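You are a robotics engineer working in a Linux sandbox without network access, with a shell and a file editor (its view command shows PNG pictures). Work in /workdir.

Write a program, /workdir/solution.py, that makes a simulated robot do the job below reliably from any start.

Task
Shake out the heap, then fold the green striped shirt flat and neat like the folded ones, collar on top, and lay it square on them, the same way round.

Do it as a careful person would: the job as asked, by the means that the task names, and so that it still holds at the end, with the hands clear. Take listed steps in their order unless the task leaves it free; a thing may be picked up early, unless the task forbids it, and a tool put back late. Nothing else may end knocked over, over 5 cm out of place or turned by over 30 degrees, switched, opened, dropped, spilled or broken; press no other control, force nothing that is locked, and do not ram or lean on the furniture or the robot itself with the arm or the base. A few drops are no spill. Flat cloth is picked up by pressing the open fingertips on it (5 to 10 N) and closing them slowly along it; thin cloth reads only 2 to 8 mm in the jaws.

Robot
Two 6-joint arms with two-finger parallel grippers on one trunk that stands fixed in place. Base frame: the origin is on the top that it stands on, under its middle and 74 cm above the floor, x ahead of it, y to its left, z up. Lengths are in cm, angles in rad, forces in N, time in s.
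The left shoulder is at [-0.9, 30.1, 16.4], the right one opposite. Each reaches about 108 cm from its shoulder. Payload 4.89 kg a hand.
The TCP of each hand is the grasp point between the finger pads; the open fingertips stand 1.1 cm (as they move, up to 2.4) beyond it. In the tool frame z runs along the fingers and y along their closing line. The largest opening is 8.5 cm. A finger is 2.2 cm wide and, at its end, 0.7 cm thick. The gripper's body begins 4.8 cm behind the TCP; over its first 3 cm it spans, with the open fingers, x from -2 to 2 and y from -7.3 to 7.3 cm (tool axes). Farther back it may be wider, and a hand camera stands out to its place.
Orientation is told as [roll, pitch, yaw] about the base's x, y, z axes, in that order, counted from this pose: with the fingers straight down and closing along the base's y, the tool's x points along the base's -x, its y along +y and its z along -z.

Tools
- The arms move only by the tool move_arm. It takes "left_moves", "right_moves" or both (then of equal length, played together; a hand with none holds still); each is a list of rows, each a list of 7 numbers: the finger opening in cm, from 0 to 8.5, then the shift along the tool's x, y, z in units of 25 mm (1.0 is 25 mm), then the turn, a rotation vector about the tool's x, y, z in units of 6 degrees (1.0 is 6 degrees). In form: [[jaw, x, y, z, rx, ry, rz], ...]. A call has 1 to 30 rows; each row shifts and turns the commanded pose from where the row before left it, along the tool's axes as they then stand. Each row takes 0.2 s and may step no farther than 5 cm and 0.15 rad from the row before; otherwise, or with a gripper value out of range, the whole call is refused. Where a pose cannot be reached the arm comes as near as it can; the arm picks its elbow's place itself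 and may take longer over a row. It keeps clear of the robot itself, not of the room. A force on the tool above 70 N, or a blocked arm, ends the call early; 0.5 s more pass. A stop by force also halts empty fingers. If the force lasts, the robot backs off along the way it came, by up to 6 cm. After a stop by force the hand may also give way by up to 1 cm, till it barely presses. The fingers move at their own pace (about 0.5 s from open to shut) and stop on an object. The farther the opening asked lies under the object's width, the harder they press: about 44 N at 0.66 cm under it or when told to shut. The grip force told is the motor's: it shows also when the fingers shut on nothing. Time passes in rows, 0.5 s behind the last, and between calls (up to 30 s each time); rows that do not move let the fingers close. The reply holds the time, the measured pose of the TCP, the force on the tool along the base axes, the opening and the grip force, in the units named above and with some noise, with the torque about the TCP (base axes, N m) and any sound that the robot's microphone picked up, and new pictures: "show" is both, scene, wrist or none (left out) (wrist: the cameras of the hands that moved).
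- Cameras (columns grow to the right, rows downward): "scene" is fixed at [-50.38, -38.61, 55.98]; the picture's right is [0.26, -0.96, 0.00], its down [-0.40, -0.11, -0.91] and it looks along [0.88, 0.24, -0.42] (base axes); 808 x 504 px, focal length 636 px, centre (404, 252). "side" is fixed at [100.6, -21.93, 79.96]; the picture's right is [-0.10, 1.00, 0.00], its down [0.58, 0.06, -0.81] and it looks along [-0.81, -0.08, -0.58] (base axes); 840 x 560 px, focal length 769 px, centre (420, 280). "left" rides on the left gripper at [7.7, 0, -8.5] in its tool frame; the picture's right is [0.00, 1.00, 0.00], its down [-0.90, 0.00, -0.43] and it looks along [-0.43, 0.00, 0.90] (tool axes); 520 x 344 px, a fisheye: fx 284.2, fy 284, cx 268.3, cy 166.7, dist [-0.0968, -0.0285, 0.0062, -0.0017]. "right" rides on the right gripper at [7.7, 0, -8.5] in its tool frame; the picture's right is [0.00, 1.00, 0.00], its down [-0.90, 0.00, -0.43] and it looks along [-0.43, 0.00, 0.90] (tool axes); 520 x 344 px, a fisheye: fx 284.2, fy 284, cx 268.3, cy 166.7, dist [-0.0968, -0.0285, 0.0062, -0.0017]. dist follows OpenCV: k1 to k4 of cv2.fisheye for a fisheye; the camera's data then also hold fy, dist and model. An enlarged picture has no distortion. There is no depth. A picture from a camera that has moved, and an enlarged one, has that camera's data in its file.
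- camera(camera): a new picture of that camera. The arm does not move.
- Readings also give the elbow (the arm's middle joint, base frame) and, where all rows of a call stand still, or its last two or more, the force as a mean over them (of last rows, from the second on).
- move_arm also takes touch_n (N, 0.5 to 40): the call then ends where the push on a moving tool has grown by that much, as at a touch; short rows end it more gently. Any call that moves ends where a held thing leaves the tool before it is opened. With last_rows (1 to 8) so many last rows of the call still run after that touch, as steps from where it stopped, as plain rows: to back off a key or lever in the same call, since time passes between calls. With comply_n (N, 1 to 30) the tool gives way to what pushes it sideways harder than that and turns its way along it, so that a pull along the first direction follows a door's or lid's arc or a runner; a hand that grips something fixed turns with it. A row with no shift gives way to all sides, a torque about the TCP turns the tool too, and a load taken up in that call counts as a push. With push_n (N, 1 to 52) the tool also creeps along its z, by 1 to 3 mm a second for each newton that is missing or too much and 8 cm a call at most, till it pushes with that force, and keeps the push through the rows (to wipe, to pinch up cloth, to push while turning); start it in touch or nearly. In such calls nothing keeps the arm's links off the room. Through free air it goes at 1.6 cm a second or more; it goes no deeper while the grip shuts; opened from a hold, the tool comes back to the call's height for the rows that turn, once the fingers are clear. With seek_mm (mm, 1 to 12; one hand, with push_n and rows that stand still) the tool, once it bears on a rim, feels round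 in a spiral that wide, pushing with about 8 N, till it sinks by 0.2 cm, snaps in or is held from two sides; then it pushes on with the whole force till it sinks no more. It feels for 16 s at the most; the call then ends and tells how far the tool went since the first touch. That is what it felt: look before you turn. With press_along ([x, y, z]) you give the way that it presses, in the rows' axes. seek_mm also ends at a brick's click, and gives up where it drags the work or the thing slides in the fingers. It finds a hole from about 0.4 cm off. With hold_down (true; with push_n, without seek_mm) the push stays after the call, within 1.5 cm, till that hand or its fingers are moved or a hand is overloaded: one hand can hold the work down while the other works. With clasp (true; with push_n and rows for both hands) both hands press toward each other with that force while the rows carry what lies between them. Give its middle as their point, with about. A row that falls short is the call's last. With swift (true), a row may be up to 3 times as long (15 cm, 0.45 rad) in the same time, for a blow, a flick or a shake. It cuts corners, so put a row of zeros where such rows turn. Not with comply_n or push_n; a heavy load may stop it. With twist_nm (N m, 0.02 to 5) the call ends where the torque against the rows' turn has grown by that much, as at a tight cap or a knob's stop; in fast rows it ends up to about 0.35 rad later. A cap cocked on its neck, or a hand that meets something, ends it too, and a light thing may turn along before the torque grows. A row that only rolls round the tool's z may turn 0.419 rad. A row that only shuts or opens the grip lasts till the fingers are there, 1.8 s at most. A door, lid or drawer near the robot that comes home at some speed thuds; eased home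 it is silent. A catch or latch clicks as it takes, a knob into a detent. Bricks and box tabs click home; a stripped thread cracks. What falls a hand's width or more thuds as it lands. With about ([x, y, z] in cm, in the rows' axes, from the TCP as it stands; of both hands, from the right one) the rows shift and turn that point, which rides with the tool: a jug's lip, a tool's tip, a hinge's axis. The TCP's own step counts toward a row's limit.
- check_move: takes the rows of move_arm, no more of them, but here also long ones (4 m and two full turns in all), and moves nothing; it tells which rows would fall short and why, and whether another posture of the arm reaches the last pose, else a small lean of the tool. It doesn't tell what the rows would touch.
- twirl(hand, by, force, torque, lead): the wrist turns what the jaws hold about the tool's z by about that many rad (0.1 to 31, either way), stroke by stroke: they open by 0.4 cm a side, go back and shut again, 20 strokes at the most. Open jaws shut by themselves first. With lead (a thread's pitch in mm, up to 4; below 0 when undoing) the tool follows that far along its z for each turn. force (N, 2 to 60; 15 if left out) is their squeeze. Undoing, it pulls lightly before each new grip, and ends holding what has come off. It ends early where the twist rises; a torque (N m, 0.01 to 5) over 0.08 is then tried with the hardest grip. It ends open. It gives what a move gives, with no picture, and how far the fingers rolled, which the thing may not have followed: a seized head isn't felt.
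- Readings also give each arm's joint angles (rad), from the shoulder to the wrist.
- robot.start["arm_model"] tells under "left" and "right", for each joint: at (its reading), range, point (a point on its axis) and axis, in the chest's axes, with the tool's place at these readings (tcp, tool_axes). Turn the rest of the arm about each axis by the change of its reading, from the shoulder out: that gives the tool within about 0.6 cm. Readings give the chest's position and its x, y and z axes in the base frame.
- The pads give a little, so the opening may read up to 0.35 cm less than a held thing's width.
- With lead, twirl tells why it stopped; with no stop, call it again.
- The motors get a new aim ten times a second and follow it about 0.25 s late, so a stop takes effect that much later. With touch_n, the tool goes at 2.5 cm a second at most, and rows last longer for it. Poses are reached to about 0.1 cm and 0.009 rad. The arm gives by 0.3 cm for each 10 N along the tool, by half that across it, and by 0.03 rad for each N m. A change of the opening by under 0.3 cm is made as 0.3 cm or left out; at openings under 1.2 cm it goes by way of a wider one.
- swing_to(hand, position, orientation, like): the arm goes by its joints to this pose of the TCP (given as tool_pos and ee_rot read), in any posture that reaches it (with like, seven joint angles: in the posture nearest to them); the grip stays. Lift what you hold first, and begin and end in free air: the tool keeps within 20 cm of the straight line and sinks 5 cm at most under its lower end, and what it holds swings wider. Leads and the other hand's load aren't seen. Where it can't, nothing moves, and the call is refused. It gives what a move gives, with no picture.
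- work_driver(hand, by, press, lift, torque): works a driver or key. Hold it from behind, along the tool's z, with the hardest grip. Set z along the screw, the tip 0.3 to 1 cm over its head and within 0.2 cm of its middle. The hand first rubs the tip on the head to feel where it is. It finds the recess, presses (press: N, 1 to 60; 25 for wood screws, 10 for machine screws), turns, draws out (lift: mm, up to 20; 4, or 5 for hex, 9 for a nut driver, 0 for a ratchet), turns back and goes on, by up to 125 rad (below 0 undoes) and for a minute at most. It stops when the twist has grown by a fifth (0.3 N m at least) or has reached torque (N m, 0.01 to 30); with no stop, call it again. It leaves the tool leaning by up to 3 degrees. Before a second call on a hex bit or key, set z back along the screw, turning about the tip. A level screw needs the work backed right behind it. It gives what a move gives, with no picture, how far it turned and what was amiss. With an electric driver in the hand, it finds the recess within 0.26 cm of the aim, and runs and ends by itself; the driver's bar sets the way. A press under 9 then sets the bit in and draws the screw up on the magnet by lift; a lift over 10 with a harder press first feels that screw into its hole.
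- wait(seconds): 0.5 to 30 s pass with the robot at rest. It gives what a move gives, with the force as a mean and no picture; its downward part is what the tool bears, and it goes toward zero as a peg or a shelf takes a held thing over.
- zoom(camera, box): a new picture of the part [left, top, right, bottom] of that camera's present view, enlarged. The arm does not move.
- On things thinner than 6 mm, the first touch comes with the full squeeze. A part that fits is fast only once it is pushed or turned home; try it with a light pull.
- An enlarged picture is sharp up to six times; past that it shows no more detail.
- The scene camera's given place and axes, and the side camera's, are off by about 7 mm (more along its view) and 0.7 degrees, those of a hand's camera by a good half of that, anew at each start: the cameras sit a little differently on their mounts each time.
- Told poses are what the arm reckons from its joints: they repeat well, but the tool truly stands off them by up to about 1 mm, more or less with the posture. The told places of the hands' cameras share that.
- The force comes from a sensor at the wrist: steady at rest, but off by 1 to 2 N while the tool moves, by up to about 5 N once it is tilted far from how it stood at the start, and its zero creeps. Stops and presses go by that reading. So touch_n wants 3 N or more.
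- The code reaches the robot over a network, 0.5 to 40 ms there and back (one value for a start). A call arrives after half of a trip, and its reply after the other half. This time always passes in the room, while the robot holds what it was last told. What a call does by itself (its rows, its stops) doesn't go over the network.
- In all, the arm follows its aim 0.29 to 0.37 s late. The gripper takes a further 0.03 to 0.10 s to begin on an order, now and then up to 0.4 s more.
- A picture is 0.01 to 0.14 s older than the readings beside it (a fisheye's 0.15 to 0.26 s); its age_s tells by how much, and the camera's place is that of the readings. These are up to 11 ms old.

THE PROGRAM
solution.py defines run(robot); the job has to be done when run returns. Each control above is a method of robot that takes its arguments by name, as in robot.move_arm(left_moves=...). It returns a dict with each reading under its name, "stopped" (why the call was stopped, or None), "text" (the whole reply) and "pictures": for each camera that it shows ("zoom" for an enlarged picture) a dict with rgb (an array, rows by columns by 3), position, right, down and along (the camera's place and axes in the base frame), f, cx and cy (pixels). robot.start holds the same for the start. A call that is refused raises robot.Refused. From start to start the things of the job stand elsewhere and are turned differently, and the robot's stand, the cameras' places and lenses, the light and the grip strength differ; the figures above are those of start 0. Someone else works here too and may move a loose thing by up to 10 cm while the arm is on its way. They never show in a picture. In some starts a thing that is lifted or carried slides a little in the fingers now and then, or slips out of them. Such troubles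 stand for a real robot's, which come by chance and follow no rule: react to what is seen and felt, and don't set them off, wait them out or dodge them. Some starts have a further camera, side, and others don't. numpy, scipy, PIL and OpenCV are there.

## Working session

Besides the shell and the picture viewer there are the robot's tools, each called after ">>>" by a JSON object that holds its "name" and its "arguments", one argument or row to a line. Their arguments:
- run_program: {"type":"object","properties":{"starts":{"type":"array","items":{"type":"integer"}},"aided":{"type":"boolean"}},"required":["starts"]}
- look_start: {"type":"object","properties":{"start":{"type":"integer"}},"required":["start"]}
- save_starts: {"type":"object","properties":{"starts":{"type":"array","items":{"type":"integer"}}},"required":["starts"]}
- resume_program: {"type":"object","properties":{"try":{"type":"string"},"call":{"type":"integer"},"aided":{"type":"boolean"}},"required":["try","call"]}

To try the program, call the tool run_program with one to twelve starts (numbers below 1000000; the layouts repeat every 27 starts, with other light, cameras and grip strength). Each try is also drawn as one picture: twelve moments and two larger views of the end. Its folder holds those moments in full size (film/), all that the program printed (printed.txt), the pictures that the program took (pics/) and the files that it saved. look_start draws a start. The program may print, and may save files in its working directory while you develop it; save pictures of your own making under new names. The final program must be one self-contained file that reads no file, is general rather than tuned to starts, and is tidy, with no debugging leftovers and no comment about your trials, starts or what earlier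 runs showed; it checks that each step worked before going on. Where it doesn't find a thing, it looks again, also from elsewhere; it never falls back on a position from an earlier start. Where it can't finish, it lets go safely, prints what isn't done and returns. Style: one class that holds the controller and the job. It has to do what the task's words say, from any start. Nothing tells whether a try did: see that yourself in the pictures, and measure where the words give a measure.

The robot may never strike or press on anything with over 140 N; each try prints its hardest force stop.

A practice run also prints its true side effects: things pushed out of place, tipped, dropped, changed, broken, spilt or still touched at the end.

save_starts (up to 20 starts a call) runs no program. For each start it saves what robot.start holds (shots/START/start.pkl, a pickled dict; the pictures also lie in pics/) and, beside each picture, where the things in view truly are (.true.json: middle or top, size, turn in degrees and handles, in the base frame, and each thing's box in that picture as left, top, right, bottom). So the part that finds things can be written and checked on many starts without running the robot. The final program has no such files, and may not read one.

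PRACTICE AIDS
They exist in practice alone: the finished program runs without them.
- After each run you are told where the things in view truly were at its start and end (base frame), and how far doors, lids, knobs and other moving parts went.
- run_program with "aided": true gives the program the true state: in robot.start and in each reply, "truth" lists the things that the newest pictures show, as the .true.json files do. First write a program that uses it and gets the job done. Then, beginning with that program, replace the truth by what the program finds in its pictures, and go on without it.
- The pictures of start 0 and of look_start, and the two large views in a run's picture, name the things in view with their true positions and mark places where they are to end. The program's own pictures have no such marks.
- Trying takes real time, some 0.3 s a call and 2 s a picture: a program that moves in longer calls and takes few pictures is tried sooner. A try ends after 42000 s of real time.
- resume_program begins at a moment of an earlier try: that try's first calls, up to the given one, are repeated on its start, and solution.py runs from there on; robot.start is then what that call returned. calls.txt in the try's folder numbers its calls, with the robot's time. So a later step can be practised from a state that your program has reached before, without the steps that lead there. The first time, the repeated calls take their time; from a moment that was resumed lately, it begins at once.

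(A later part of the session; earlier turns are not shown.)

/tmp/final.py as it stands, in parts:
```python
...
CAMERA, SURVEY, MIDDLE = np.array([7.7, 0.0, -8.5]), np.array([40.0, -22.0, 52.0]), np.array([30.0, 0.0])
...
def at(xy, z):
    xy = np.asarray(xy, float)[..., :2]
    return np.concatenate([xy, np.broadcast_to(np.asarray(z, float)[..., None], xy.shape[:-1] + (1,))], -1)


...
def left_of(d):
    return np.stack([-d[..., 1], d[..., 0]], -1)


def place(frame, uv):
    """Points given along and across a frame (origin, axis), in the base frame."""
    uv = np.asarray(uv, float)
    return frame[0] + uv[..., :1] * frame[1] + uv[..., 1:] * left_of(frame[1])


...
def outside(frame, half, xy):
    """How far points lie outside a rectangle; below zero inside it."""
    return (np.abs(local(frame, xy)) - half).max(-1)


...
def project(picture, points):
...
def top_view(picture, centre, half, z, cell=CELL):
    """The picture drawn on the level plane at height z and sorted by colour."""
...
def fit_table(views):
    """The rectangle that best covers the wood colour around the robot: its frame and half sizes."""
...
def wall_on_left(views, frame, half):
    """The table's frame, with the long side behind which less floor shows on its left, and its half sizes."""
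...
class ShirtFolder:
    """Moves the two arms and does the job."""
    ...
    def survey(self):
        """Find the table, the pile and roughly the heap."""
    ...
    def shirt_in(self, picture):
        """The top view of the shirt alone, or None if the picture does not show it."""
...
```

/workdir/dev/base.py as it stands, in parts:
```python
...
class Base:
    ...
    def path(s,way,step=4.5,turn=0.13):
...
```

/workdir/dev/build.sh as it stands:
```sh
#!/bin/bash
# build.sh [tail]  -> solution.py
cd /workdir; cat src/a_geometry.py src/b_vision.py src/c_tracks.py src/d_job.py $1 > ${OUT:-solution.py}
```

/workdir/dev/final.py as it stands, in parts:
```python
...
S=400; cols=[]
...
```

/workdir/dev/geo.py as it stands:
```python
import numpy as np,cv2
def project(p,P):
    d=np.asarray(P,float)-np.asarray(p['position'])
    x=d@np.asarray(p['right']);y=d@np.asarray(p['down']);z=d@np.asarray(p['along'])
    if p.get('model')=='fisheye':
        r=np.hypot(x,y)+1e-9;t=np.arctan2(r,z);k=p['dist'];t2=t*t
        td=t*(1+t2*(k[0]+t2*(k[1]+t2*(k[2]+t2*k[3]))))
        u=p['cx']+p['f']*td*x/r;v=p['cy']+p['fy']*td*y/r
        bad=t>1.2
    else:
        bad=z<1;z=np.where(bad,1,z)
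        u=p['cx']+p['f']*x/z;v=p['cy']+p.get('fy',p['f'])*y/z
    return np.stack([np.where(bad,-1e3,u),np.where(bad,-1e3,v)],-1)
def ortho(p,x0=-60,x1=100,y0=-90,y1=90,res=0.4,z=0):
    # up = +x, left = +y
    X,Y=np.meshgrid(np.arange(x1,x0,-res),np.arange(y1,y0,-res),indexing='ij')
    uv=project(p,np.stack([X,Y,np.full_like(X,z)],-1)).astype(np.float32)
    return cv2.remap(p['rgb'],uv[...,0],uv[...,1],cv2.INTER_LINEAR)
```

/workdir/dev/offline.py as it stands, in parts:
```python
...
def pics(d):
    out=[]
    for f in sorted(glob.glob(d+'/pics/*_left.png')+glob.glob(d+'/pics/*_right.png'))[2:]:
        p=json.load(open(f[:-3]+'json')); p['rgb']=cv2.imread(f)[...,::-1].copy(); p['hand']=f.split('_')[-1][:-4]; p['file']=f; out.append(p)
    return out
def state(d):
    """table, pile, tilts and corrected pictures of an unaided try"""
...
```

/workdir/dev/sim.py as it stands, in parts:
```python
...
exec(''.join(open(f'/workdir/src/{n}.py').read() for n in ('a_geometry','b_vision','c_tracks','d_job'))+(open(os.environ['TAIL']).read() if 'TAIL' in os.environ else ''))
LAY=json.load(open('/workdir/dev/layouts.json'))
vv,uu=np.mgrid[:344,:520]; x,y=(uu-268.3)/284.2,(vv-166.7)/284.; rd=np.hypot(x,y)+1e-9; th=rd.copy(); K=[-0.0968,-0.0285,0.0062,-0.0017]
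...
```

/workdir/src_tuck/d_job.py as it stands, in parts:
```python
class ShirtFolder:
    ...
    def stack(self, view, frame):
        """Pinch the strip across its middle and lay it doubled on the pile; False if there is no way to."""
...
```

>>> {"name": "run_program", "arguments": {
  "starts": [218,219,220,221,222,223,224,225,226,227,228,243]
}}

```text
start 218: the program ran to its end; ended at 385 s after 123 calls; force stops 0; side effects: none; picture: runs/041_start218/film.png
truly, at the start (base frame, cm): green striped shirt middle [21.7, 21.9, 3.2], its own corners (two of the hem, then the upper outer ends) [[14.0, 19.7, 0.1], [21.0, 22.1, 0.1], [28.6, 13.2, 0.1], [14.7, 28.2, 0.1]], the middle of its top edge [30.4, 21.5, 0.5], 21% lying open; folded striped shirt middle [22.4, -19.5, 3.9], turned -100.0 degrees; shirt board middle [22.5, -20.0, 2.3], turned -101.0 degrees; folded striped shirt middle [21.8, -20.0, 1.8], turned -103.0 degrees
truly, at the end (base frame, cm): green striped shirt middle [22.7, -18.8, 6.4], its own corners (two of the hem, then the upper outer ends) [[33.7, -17.9, 5.1], [32.4, -20.1, 5.1], [24.6, -21.8, 5.1], [25.1, -21.4, 7.7]], the middle of its top edge [33.4, -21.9, 5.8], 26% lying open; folded striped shirt middle [22.4, -19.5, 3.9], turned -100.0 degrees; folded striped shirt middle [21.8, -20.0, 1.8], turned -103.0 degrees; shirt board middle [22.5, -20.0, 2.3], turned -101.0 degrees
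The shirt lies folded on the pile.

start 219: the program ran to its end; ended at 191 s after 65 calls; force stops 0; side effects: none; picture: runs/041_start219/film.png
truly, at the start (base frame, cm): green striped shirt middle [45.0, -17.4, 3.2], its own corners (two of the hem, then the upper outer ends) [[50.3, -11.4, 0.1], [45.7, -17.2, 0.1], [34.5, -13.9, 0.1], [54.4, -18.9, 0.1]], the middle of its top edge [37.5, -21.8, 0.5], 21% lying open
truly, at the end (base frame, cm): green striped shirt middle [15.2, 18.1, 6.2], its own corners (two of the hem, then the upper outer ends) [[13.5, 7.8, 5.1], [11.0, 10.1, 5.1], [14.6, 16.2, 5.7], [11.7, 17.9, 6.2]], the middle of its top edge [10.1, 7.7, 6.0], 27% lying open; folded striped shirt middle [14.7, 17.7, 3.9], turned 154.0 degrees; folded striped shirt middle [14.4, 18.5, 1.8], turned 151.0 degrees; shirt board middle [14.2, 17.8, 2.3], turned 153.0 degrees
The shirt lies folded on the pile.

start 220: the program ran to its end; ended at 196 s after 65 calls; force stops 0; side effects: none; picture: runs/041_start220/film.png
truly, at the start (base frame, cm): green striped shirt middle [40.7, -7.6, 3.2], its own corners (two of the hem, then the upper outer ends) [[45.1, -0.9, 0.1], [41.4, -7.2, 0.1], [29.8, -5.7, 0.1], [50.2, -7.6, 0.1]], the middle of its top edge [34.0, -13.0, 0.5], 20% lying open
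truly, at the end (base frame, cm): green striped shirt middle [20.2, 20.2, 6.4], its own corners (two of the hem, then the upper outer ends) [[18.8, 10.0, 5.1], [20.4, 12.9, 5.1], [16.6, 20.2, 5.6], [16.2, 18.2, 7.4]], the middle of its top edge [13.9, 10.3, 5.3], 26% lying open; folded striped shirt middle [19.3, 20.2, 3.9], turned 152.0 degrees; folded striped shirt middle [19.1, 21.0, 1.8], turned 149.0 degrees; shirt board middle [18.8, 20.3, 2.3], turned 151.0 degrees
The shirt lies folded on the pile.

start 221: the program ran to its end; ended at 226 s after 69 calls; force stops 0; side effects: none; picture: runs/041_start221/film.png
truly, at the start (base frame, cm): green striped shirt middle [24.0, -25.9, 3.2], its own corners (two of the hem, then the upper outer ends) [[31.9, -27.1, 0.1], [24.6, -26.4, 0.1], [21.2, -15.2, 0.1], [27.9, -34.6, 0.1]], the middle of its top edge [16.3, -22.0, 0.5], 21% lying open; folded striped shirt middle [19.3, 20.4, 3.9], turned 105.0 degrees; folded striped shirt middle [19.7, 21.1, 1.8], turned 102.0 degrees
truly, at the end (base frame, cm): green striped shirt middle [20.0, 21.2, 6.0], its own corners (two of the hem, then the upper outer ends) [[12.0, 16.4, 5.5], [11.4, 20.4, 5.1], [18.3, 21.2, 6.5], [18.8, 19.7, 5.0]], the middle of its top edge [9.6, 17.9, 5.1], 30% lying open; folded striped shirt middle [19.3, 20.4, 3.9], turned 105.0 degrees; folded striped shirt middle [19.7, 21.1, 1.8], turned 102.0 degrees; shirt board middle [19.0, 20.8, 2.3], turned 104.0 degrees
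The shirt lies folded on the pile.

start 222: the program ran to its end; ended at 209 s after 66 calls; force stops 0; side effects: none; picture: runs/041_start222/film.png
truly, at the start (base frame, cm): green striped shirt middle [29.8, -13.0, 3.2], its own corners (two of the hem, then the upper outer ends) [[37.7, -12.3, 0.1], [30.4, -13.3, 0.1], [24.4, -3.3, 0.1], [35.6, -20.5, 0.1]], the middle of its top edge [21.3, -11.1, 0.5], 21% lying open; folded striped shirt middle [32.2, 24.4, 3.9], turned 83.0 degrees; folded striped shirt middle [32.8, 24.9, 1.8], turned 81.0 degrees; shirt board middle [32.1, 24.9, 2.3], turned 82.0 degrees
truly, at the end (base frame, cm): green striped shirt middle [32.6, 24.5, 6.3], its own corners (two of the hem, then the upper outer ends) [[22.1, 23.3, 5.1], [24.3, 25.5, 5.1], [30.7, 25.6, 5.8], [31.0, 27.9, 7.4]], the middle of its top edge [21.3, 25.3, 5.9], 27% lying open; folded striped shirt middle [32.2, 24.3, 3.9], turned 83.0 degrees
The shirt lies folded on the pile.

start 223: the program ran to its end; ended at 1066 s after 367 calls; force stops 0; side effects: none; picture: runs/041_start223/film.png
truly, at the start (base frame, cm): green striped shirt middle [16.0, -13.5, 3.2], its own corners (two of the hem, then the upper outer ends) [[21.0, -19.7, 0.1], [16.1, -14.3, 0.1], [21.0, -3.7, 0.1], [13.0, -22.6, 0.1]], the middle of its top edge [12.8, -5.4, 0.5], 21% lying open; folded striped shirt middle [44.5, 9.6, 3.9], turned 69.0 degrees; folded striped shirt middle [45.3, 9.9, 1.8], turned 67.0 degrees; shirt board middle [44.5, 10.1, 2.3], turned 68.0 degrees
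truly, at the end (base frame, cm): green striped shirt middle [38.0, 37.9, 1.5], its own corners (two of the hem, then the upper outer ends) [[30.7, 15.8, 0.9], [45.3, 27.5, 1.9], [30.1, 50.1, 6.1], [53.5, 30.8, 0.2]], the middle of its top edge [42.6, 53.7, 0.2], 43% lying open; folded striped shirt middle [44.5, 9.5, 3.9], turned 69.0 degrees; shirt board middle [44.6, 10.0, 2.3], turned 68.0 degrees; folded striped shirt middle [45.3, 9.9, 1.8], turned 67.0 degrees
Not done: the shirt is not folded neatly on the pile.

start 224: the program ran to its end; ended at 187 s after 65 calls; force stops 0; side effects: none; picture: runs/041_start224/film.png
truly, at the start (base frame, cm): green striped shirt middle [38.5, -13.8, 3.2], its own corners (two of the hem, then the upper outer ends) [[44.1, -8.1, 0.1], [39.2, -13.6, 0.1], [28.2, -9.9, 0.1], [47.8, -15.8, 0.1]], the middle of its top edge [30.8, -17.9, 0.5], 21% lying open
truly, at the end (base frame, cm): green striped shirt middle [14.4, 18.6, 6.1], its own corners (two of the hem, then the upper outer ends) [[10.9, 10.1, 5.1], [7.6, 12.3, 5.1], [13.0, 17.2, 5.2], [9.3, 18.0, 6.3]], the middle of its top edge [7.6, 9.0, 5.1], 29% lying open; folded striped shirt middle [14.1, 18.0, 3.9], turned 145.0 degrees; folded striped shirt middle [13.9, 18.8, 1.8], turned 142.0 degrees; shirt board middle [13.6, 18.1, 2.3], turned 144.0 degrees
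The shirt lies folded on the pile.

start 225: the program ran to its end; ended at 195 s after 64 calls; force stops 0; side effects: none; picture: runs/041_start225/film.png
truly, at the start (base frame, cm): green striped shirt middle [40.5, -16.2, 3.2], its own corners (two of the hem, then the upper outer ends) [[47.8, -12.9, 0.1], [41.2, -16.3, 0.1], [32.3, -8.8, 0.1], [48.4, -21.4, 0.1]], the middle of its top edge [31.9, -17.2, 0.5], 21% lying open
truly, at the end (base frame, cm): green striped shirt middle [13.3, 19.9, 6.3], its own corners (two of the hem, then the upper outer ends) [[8.6, 11.1, 5.1], [8.7, 14.6, 5.2], [10.8, 20.8, 5.7], [9.7, 21.5, 7.4]], the middle of its top edge [5.1, 11.5, 5.1], 30% lying open; folded striped shirt middle [13.1, 19.2, 3.9], turned 131.0 degrees; folded striped shirt middle [13.1, 20.0, 1.8], turned 128.0 degrees; shirt board middle [12.6, 19.5, 2.3], turned 130.0 degrees
The shirt lies folded on the pile.

start 226: the program ran to its end; ended at 193 s after 66 calls; force stops 0; side effects: none; picture: runs/041_start226/film.png
truly, at the start (base frame, cm): green striped shirt middle [44.6, -23.6, 3.2], its own corners (two of the hem, then the upper outer ends) [[51.9, -20.4, 0.1], [45.3, -23.7, 0.1], [36.4, -16.1, 0.1], [52.5, -28.8, 0.1]], the middle of its top edge [35.9, -24.5, 0.5], 21% lying open
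truly, at the end (base frame, cm): green striped shirt middle [25.1, 12.5, 6.4], its own corners (two of the hem, then the upper outer ends) [[17.7, 5.7, 5.1], [17.0, 7.1, 5.1], [22.8, 12.2, 5.2], [21.5, 13.0, 6.4]], the middle of its top edge [15.5, 7.3, 6.4], 26% lying open; folded striped shirt middle [24.6, 13.1, 3.9], turned 122.0 degrees
The shirt lies folded on the pile.

start 227: the program ran to its end; ended at 491 s after 152 calls; force stops 0; side effects: none; picture: runs/041_start227/film.png
truly, at the start (base frame, cm): green striped shirt middle [26.9, -17.9, 3.2], its own corners (two of the hem, then the upper outer ends) [[34.9, -17.4, 0.1], [27.6, -18.2, 0.1], [21.9, -8.1, 0.1], [32.5, -25.6, 0.1]], the middle of its top edge [18.5, -15.8, 0.5], 20% lying open; folded striped shirt middle [29.9, 28.1, 3.9], turned 86.0 degrees
truly, at the end (base frame, cm): green striped shirt middle [29.8, 27.4, 6.5], its own corners (two of the hem, then the upper outer ends) [[23.3, 26.2, 6.1], [20.1, 31.5, 5.1], [27.8, 28.9, 5.5], [27.5, 30.6, 6.9]], the middle of its top edge [18.4, 29.3, 5.1], 27% lying open; folded striped shirt middle [29.9, 28.0, 3.9], turned 86.0 degrees
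The shirt lies folded on the pile.

start 228: the program ran to its end; ended at 515 s after 215 calls; force stops 0; side effects: fs shirt on the floor; picture: runs/041_start228/film.png
truly, at the start (base frame, cm): green striped shirt middle [22.0, -23.2, 3.2], its own corners (two of the hem, then the upper outer ends) [[29.8, -21.6, 0.1], [22.6, -23.4, 0.1], [15.7, -14.0, 0.1], [28.5, -30.0, 0.1]], the middle of its top edge [13.3, -22.1, 0.5], 21% lying open; folded striped shirt middle [19.4, 18.8, 3.9], turned 89.0 degrees; folded striped shirt middle [19.9, 19.4, 1.8], turned 86.0 degrees
truly, at the end (base frame, cm): green striped shirt middle [31.5, 53.5, -72.4], its own corners (two of the hem, then the upper outer ends) [[30.5, 33.3, -73.8], [25.8, 55.5, -73.4], [34.8, 72.9, -73.8], [40.6, 39.4, -73.2]], the middle of its top edge [34.9, 59.3, -72.4], 32% lying open; folded striped shirt middle [19.5, 17.8, 3.9], turned 91.0 degrees; folded striped shirt middle [20.0, 18.8, 1.8], turned 89.0 degrees; shirt board middle [19.3, 18.8, 2.3], turned 87.0 degrees
Not done: the shirt is not folded neatly on the pile.

start 243: the program ran to its end; ended at 232 s after 77 calls; force stops 0; side effects: none; picture: runs/041_start243/film.png
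truly, at the start (base frame, cm): green striped shirt middle [12.6, -16.9, 3.2], its own corners (two of the hem, then the upper outer ends) [[19.1, -21.4, 0.1], [12.9, -17.6, 0.1], [14.7, -6.0, 0.1], [12.3, -26.4, 0.1]], the middle of its top edge [7.3, -10.0, 0.5], 20% lying open; folded striped shirt middle [40.4, 11.9, 3.9], turned 54.0 degrees; folded striped shirt middle [41.2, 12.1, 1.8], turned 51.0 degrees; shirt board middle [40.6, 12.4, 2.3], turned 53.0 degrees
truly, at the end (base frame, cm): green striped shirt middle [40.6, 11.1, 6.2], its own corners (two of the hem, then the upper outer ends) [[30.9, 14.8, 5.1], [34.9, 16.4, 5.1], [38.2, 8.5, 5.6], [38.7, 14.2, 6.6]], the middle of its top edge [31.3, 18.2, 5.1], 29% lying open; folded striped shirt middle [40.4, 11.9, 3.9], turned 54.0 degrees
The shirt lies folded on the pile.
```

```bash
cd /workdir; cat dev/seq.py; cat dev/final.py; cp solution.py /tmp/final.py; python dev/final.py 041 "218:22.4,-19.5,-100 219:14.7,17.7,154 220:19.3,20.2,152 221:19.3,20.4,105 222:32.2,24.3,83 224:14.1,18.0,145 225:13.1,19.2,131 226:24.6,13.1,122 227:29.9,28.0,86 243:40.4,11.9,54" /tmp/f.jpg
```

```text
import sys; sys.path.insert(0,'/workdir/dev')
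from offline import *
# seq.py out run_start ...: every look of an unaided try as a top view, with scores
rows=[]; N=7; Z=250
for r in sys.argv[2:]:
    s,P,tilt=state('/workdir/runs/'+r); ims=[]; print(r,{k:v is not None and (1000*v).round() for k,v in tilt.items()})
    for p,q in zip(P[2:],P[3:]+[None]):
        if q and q['hand']==p['hand'] and np.linalg.norm(np.subtract(q['position'],p['position']))<.5 and int(q['file'][-12:].split('_')[0][-2:])-int(p['file'][-12:].split('_')[0][-2:]) in range(6): continue
        v=s.shirt_in(p); near=np.linalg.norm(np.array(p['position'][:2])-s.pile[0])<3; txt=''
        c=s.pile[0] if near or v is None else (v.points.min(0)+v.points.max(0))/2; R=17 if near else 33
        g=np.linspace(R,-R,Z); xy=c+np.stack(np.meshgrid(g,g,indexing='ij'),-1); u,w=S.project(p,S.at(xy,6.5 if near else .5)); im=cv2.remap(p['rgb'],u.astype('f'),w.astype('f'),cv2.INTER_CUBIC)[...,::-1].copy()
        if v is not None and not near: txt='F%.2f H%.2f hem%.2f'%tuple(S.match(v,k)[1] for k in (S.FLAT,S.HALVED,S.HEM))
        if near:
            w=S.top_view(p,s.pile[0],32,7.3); S.keep_only(w,np.any(S.blobs(w,50),0)&(S.outside(s.pile,S.BOARD,w.xy)<3)); f,sc=S.match(w,S.PACKAGE); txt='P%.2f cr%.1f'%(sc,S.creases(w,f))
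        cv2.putText(im,r[-3:]+' '+p['file'].split('/')[-1][:5],(3,14),0,.45,(0,255,255),1); cv2.putText(im,txt,(3,Z-6),0,.5,(255,255,255),1); ims.append(im)
    while len(ims)%N: ims.append(0*ims[0])
    rows+=[np.hstack(ims[i:i+N]) for i in range(0,len(ims),N)]
cv2.imwrite(sys.argv[1],np.vstack(rows),[1,88])
import sys,glob,json; sys.path.insert(0,'/workdir/dev')
from geo import *
# final.py RUN "n:x,y,yaw n:x,y,yaw" out: last wrist picture rectified (red: pile, blue: +2.5 cm) over a crop of the last film moment
S=400; cols=[]
for item in sys.argv[2].split():
    n,t=item.split(':'); *c,y=map(float,t.split(','))
    d=f'/workdir/runs/{sys.argv[1]}_start{n}'; f=sorted(glob.glob(d+'/pics/*_left.png')+glob.glob(d+'/pics/*_right.png'))[-1]
    p=json.load(open(f[:-3]+'json')); p['rgb']=cv2.imread(f); c=np.array(c); y=np.radians(y+90); a=np.array([np.cos(y),np.sin(y)]); b=np.array([-a[1],a[0]])
    g=np.linspace(17,-17,S); XY=c+g[:,None,None]*a+g[None,:,None]*b
    uv=project(p,np.concatenate([XY,np.full((S,S,1),7.0)],-1)).astype(np.float32); top=cv2.remap(p['rgb'],uv[...,0],uv[...,1],cv2.INTER_CUBIC)
    for m,col in((0,(0,0,255)),(2.5,(255,0,0))): cv2.rectangle(top,(int((17-9.45-m)*S/34),int((17-11.45-m)*S/34)),(int((17+9.45+m)*S/34),int((17+11.45+m)*S/34)),col,1)
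    cv2.putText(top,n,(4,16),0,.6,(0,255,255),1)
    im=cv2.imread(sorted(glob.glob(d+'/film/*.png'))[-1]); q=json.load(open(d+'/pics/000_scene.json')); P=np.r_[c,5]; u,v=project(q,P); s=im.shape[1]/808; u,v=u*s,v*s
    k=s*q['f']*19/np.linalg.norm(np.array(q['position'])-P); h=S/2
    side=cv2.warpAffine(im,np.array([[h/k,0,h-u*h/k],[0,h/k,h*.6-v*h/k]]),(S,int(S*.6)),flags=cv2.INTER_CUBIC)
    cols.append(np.vstack([top,side]))
while len(cols)%4: cols.append(0*cols[0])
cv2.imwrite(sys.argv[3],np.vstack([np.hstack(cols[i:i+4]) for i in range(0,len(cols),4)]),[1,88])
```

View /tmp/f.jpg

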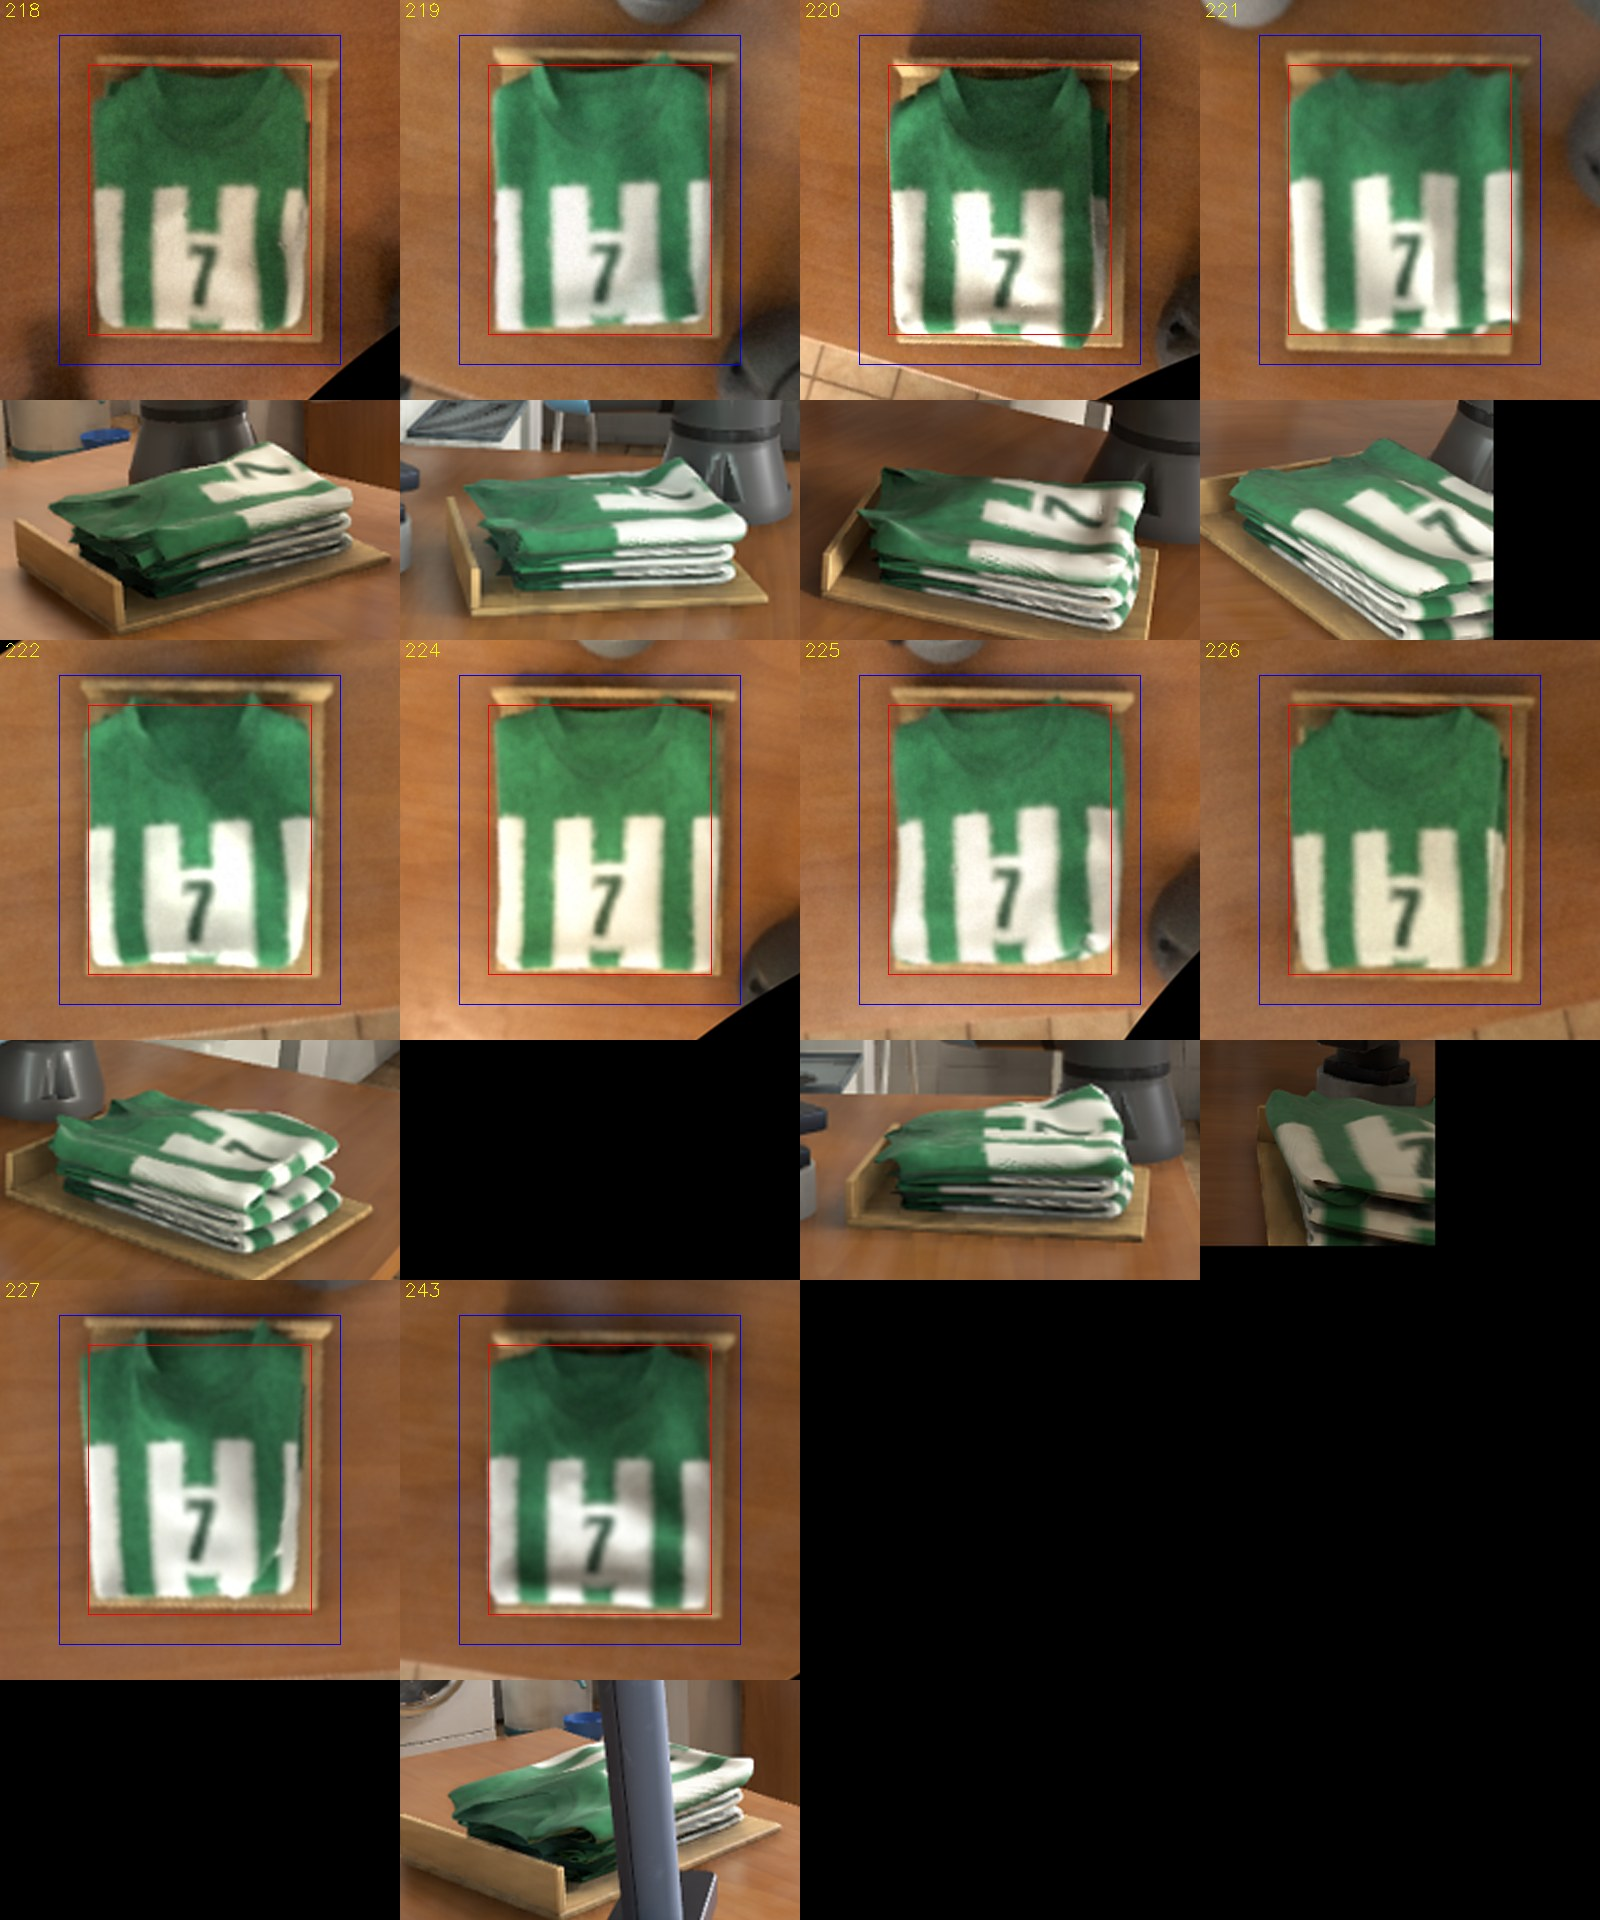

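View /workdir/runs/041_start228/film.png

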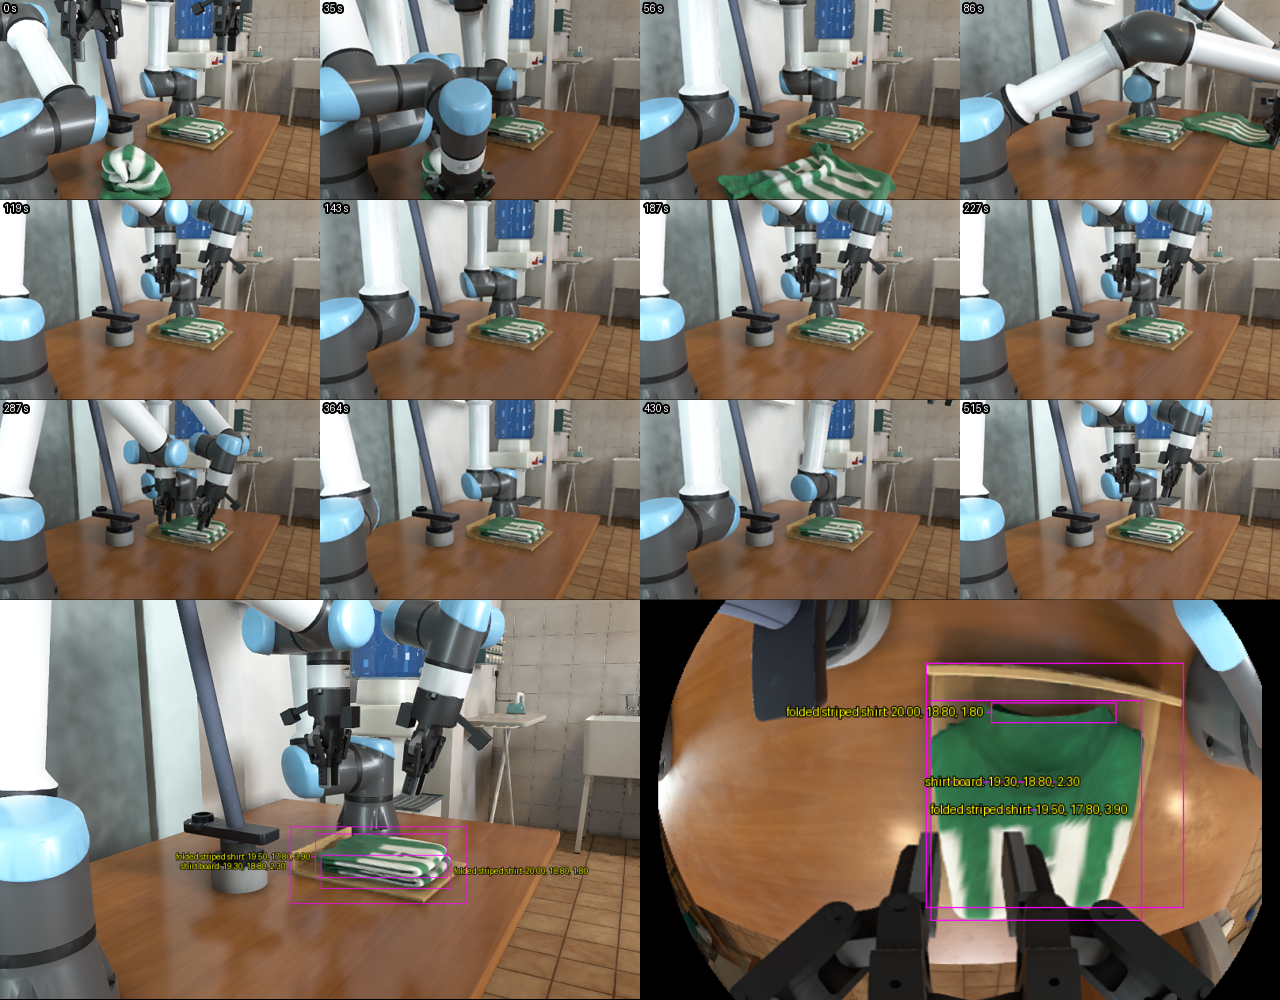

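```bash
cd /workdir; cat > dev/tables.py <<'E'
import sys,glob; sys.path.insert(0,'/workdir/dev')
from offline import *
LAY=json.load(open('/workdir/dev/layouts.json'))
ims=[]
for d in sys.argv[2:]:
    d='/workdir/runs/'+d; n=int(d.split('start')[-1]); P=pics(d)[:2]; views=[S.top_view(p,S.MIDDLE,90,0,1.0) for p in P]
    fr,half=S.wall_on_left(views,*S.fit_table(views)); L=LAY[str(n%27)]; T=((np.array(L['table'][0]),np.array(L['table'][1])),np.array(L['table'][2]))
    cs=S.place(fr,half*[(1,1),(1,-1),(-1,-1),(-1,1)]); ct=S.place(T[0],T[1]*[(1,1),(1,-1),(-1,-1),(-1,1)])
    print(d[-12:],fr[0].round(),half,'worst out %.0f'%S.outside(*T,cs).max(),'wall',np.round(S.left_of(fr[1])@L['wall'],1))
    row=[]
    for p,v in zip(P,views):
        g=np.arange(90,-90,-.5); xy=S.MIDDLE+np.stack(np.meshgrid(g,g,indexing='ij'),-1); u,w=S.project(p,S.at(xy,0)); im=cv2.remap(p['rgb'],u.astype('f'),w.astype('f'),1)[...,::-1].copy()
        Q=lambda q:np.stack([(90-(q[:,1]-S.MIDDLE[1]))*2,(90-(q[:,0]-S.MIDDLE[0]))*2],-1).astype(np.int32)
        cv2.polylines(im,[Q(cs)],True,(0,0,255),1); cv2.polylines(im,[Q(ct)],True,(255,255,0),1); cv2.putText(im,str(n),(3,14),0,.5,(0,255,255),1); row.append(im)
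    ims.append(np.hstack(row))
if len(ims)%2: ims.append(0*ims[0])
cv2.imwrite(sys.argv[1],np.vstack([np.hstack(ims[i:i+2]) for i in range(0,min(8,len(ims)),2)]),[1,88])
E
python dev/tables.py /tmp/t.jpg 041_start228 041_start223 041_start227 041_start218 $(cd runs; ls -d 041_start* 038_start* 026_start* | grep -v -E "228|223|227|218"); python dev/seq.py /tmp/f.jpg 041_start223
```

```text
041_start228 [25.  7.] [59.  30.5] worst out 25 wall 1.0
041_start223 [25. 17.] [55.5 39.5] worst out 7 wall 1.0
041_start227 [12. 11.] [60. 38.] worst out 4 wall 1.0
041_start218 [34. -7.] [60.  39.5] worst out 3 wall 1.0
026_start200 [12. 11.] [59. 38.] worst out 3 wall 1.0
026_start201 [8. 6.] [60.5 38. ] worst out 2 wall 1.0
026_start202 [35. -6.] [59.5 40. ] worst out 1 wall 1.0
026_start203 [14. -5.] [59.5 39.5] worst out 0 wall 1.0
026_start204 [ 21. -19.] [60.5 40. ] worst out 10 wall 1.0
026_start205 [ 17. -17.] [60. 40.] worst out 3 wall 1.0
038_start206 [34. -6.] [60. 40.] worst out 2 wall 1.0
038_start207 [-7.  9.] [60.5 40. ] worst out 2 wall 1.0
038_start208 [7. 6.] [60. 39.] worst out 2 wall 1.0
038_start209 [-8.  9.] [59.5 39.5] worst out 1 wall 1.0
038_start210 [8. 6.] [59.5 38. ] worst out 1 wall 1.0
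038_start211 [13. -6.] [60. 40.] worst out 1 wall 1.0
038_start212 [14. 12.] [59.5 37. ] worst out 1 wall 1.0
038_start213 [ 7. 12.] [53. 38.] worst out 6 wall 1.0
038_start214 [14. -6.] [61. 40.] worst out 2 wall 1.0
038_start215 [12. 12.] [59.5 38.5] worst out 1 wall 1.0
038_start216 [22. 20.] [49.  39.5] worst out 1 wall 1.0
038_start217 [ 7. -6.] [60. 40.] worst out 1 wall 1.0
041_start219 [13. -5.] [60.  39.5] worst out 2 wall 1.0
041_start220 [13. -6.] [60.5 40.5] worst out 1 wall 1.0
041_start221 [8. 6.] [60.  37.5] worst out 2 wall 1.0
041_start222 [12. 12.] [60.5 38.5] worst out 1 wall 1.0
041_start224 [13. -5.] [60.  39.5] worst out 0 wall 1.0
041_start225 [ 7. -5.] [60.  38.5] worst out 1 wall 1.0
041_start226 [ 25. -17.] [52. 40.] worst out 2 wall 1.0
041_start243 [24. 19.] [51.5 38.5] worst out 2 wall 1.0
041_start223 {'left': array([-7., -5.])}
```

View /tmp/t.jpg

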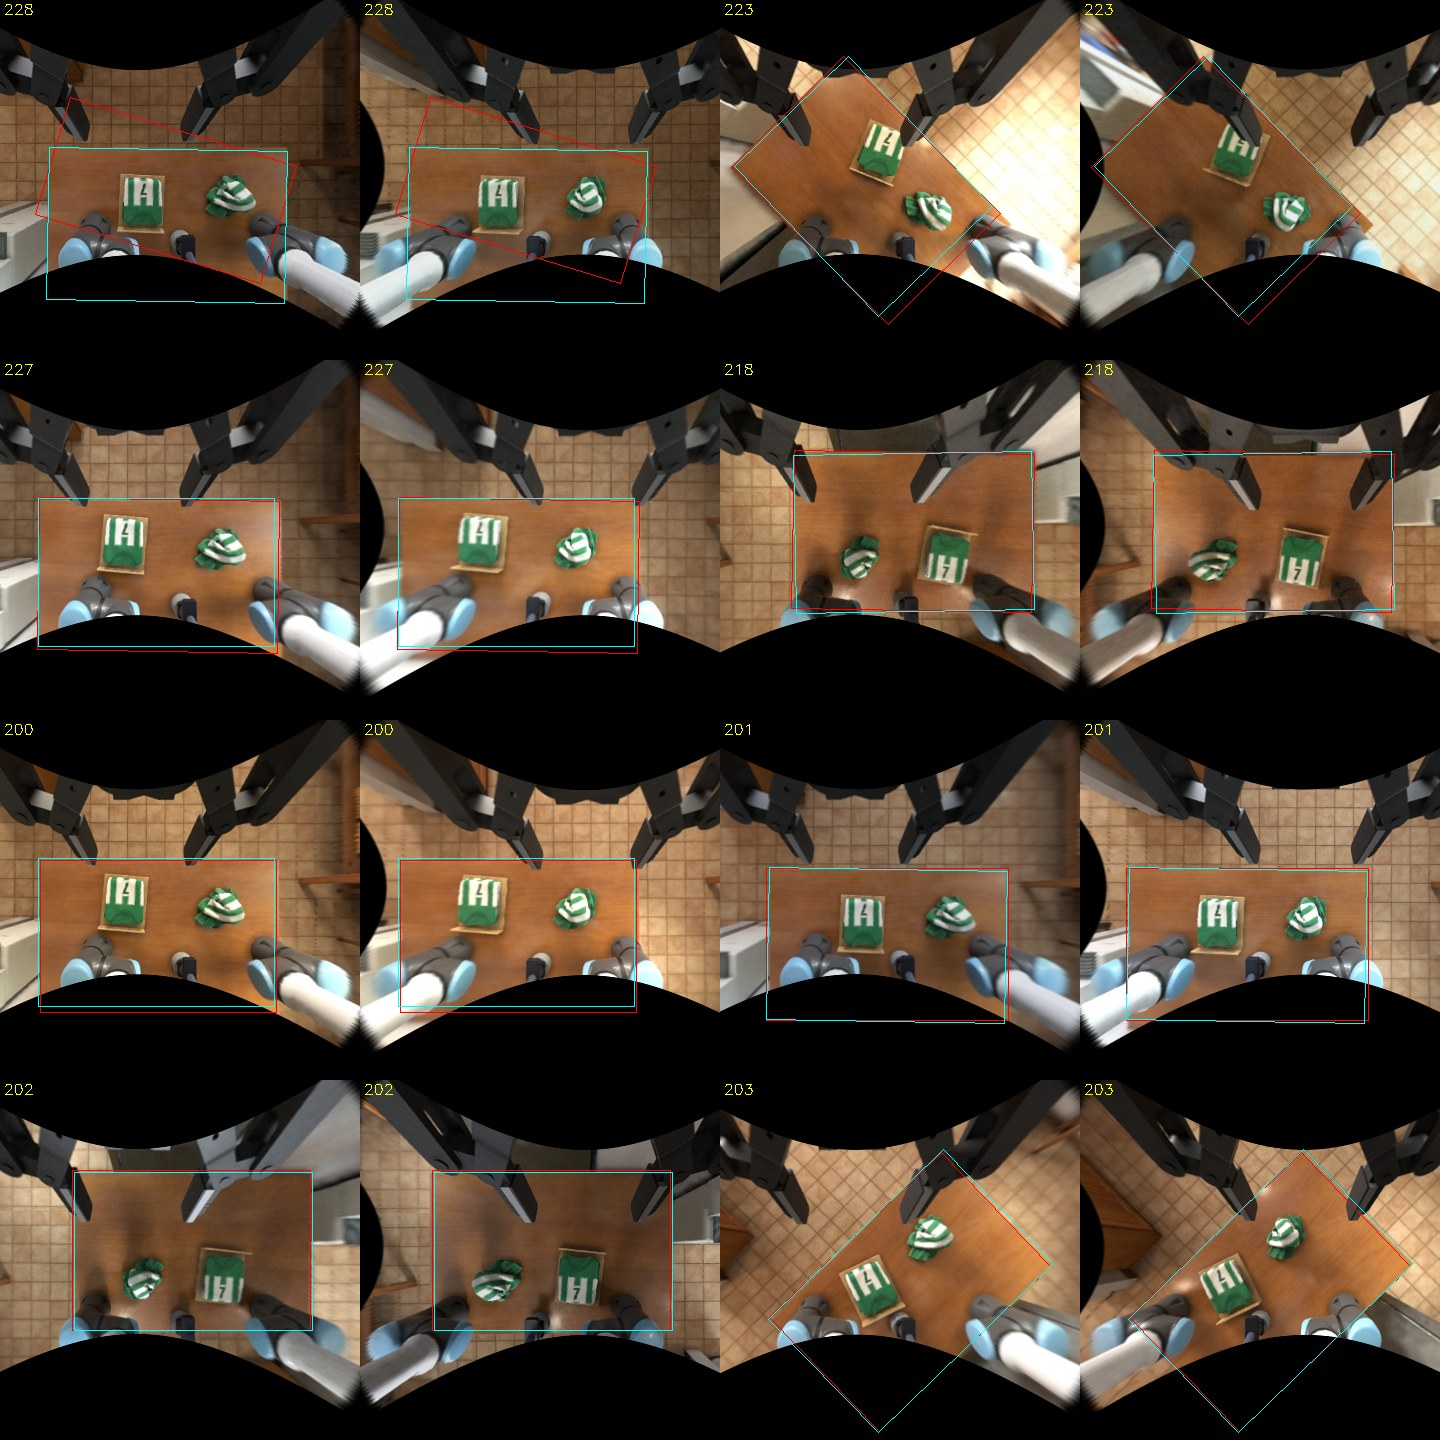

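View /tmp/f.jpg

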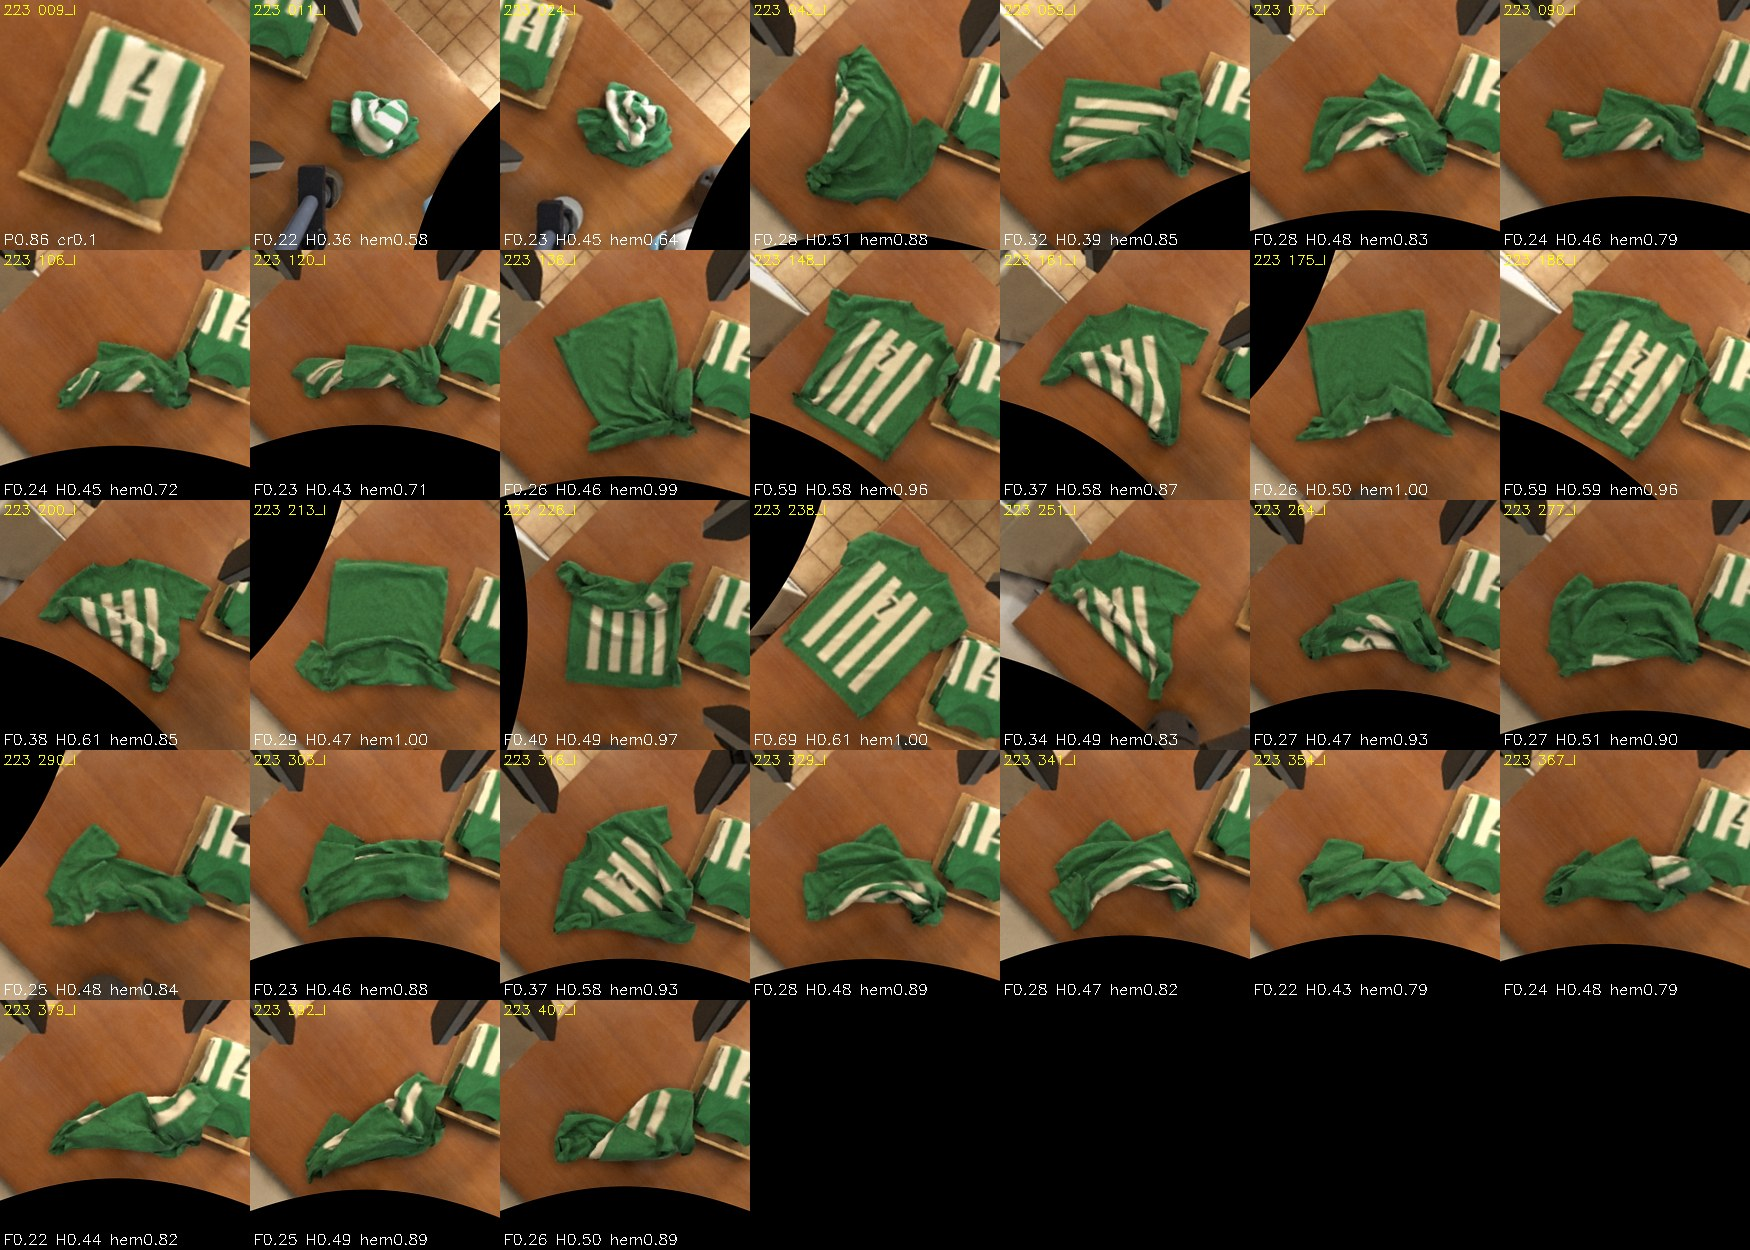

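```bash
cd /workdir; cat > /tmp/c.py <<'E'
import sys; sys.path.insert(0,'/workdir/dev')
from offline import *
s,P,tilt=state('/workdir/runs/041_start223'); ims=[]
for p in P:
    if p['file'].split('/')[-1][:3] in ('148','186','238','009'):
        v=s.shirt_in(p) if '009' not in p['file'] else S.top_view(p,s.pile[0],36,5); w=v.mask&~v.green
        print(p['file'][-12:],'warm of non-green in mask',np.percentile(v.warmth[w],(5,25,50,75,95)).round(2),'green',np.median(v.warmth[v.green]).round(2),'white share',(v.white&w).sum()/w.sum(),'table',np.median(v.warmth[~v.mask&(v.light>3.8)]).round(2))
        ims.append(np.dstack([v.white*255,v.green*200,v.mask*120]).astype(np.uint8)[::-1,::-1])
cv2.imwrite('/tmp/f.jpg',np.hstack(ims))
E
python /tmp/c.py
cat > /tmp/tail.py <<'E'


def run(robot):
    s = ShirtFolder(robot)
    try:
        s.survey()
    except RuntimeError as e:
        print(e)
E
bash dev/build.sh /tmp/tail.py
```

```text
009_left.png warm of non-green in mask [0.   0.1  0.24 0.26 0.28] green -0.11 white share 0.9928221859706362 table 1.0
148_left.png warm of non-green in mask [0.25 0.3  0.32 0.33 0.36] green 0.03 white share 0.4672236503856041 table 0.95
186_left.png warm of non-green in mask [0.24 0.29 0.32 0.34 0.37] green 0.02 white share 0.5154326193287232 table 0.94
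238_left.png warm of non-green in mask [0.26 0.3  0.32 0.33 0.34] green 0.03 white share 0.47045707915273133 table 0.85
```

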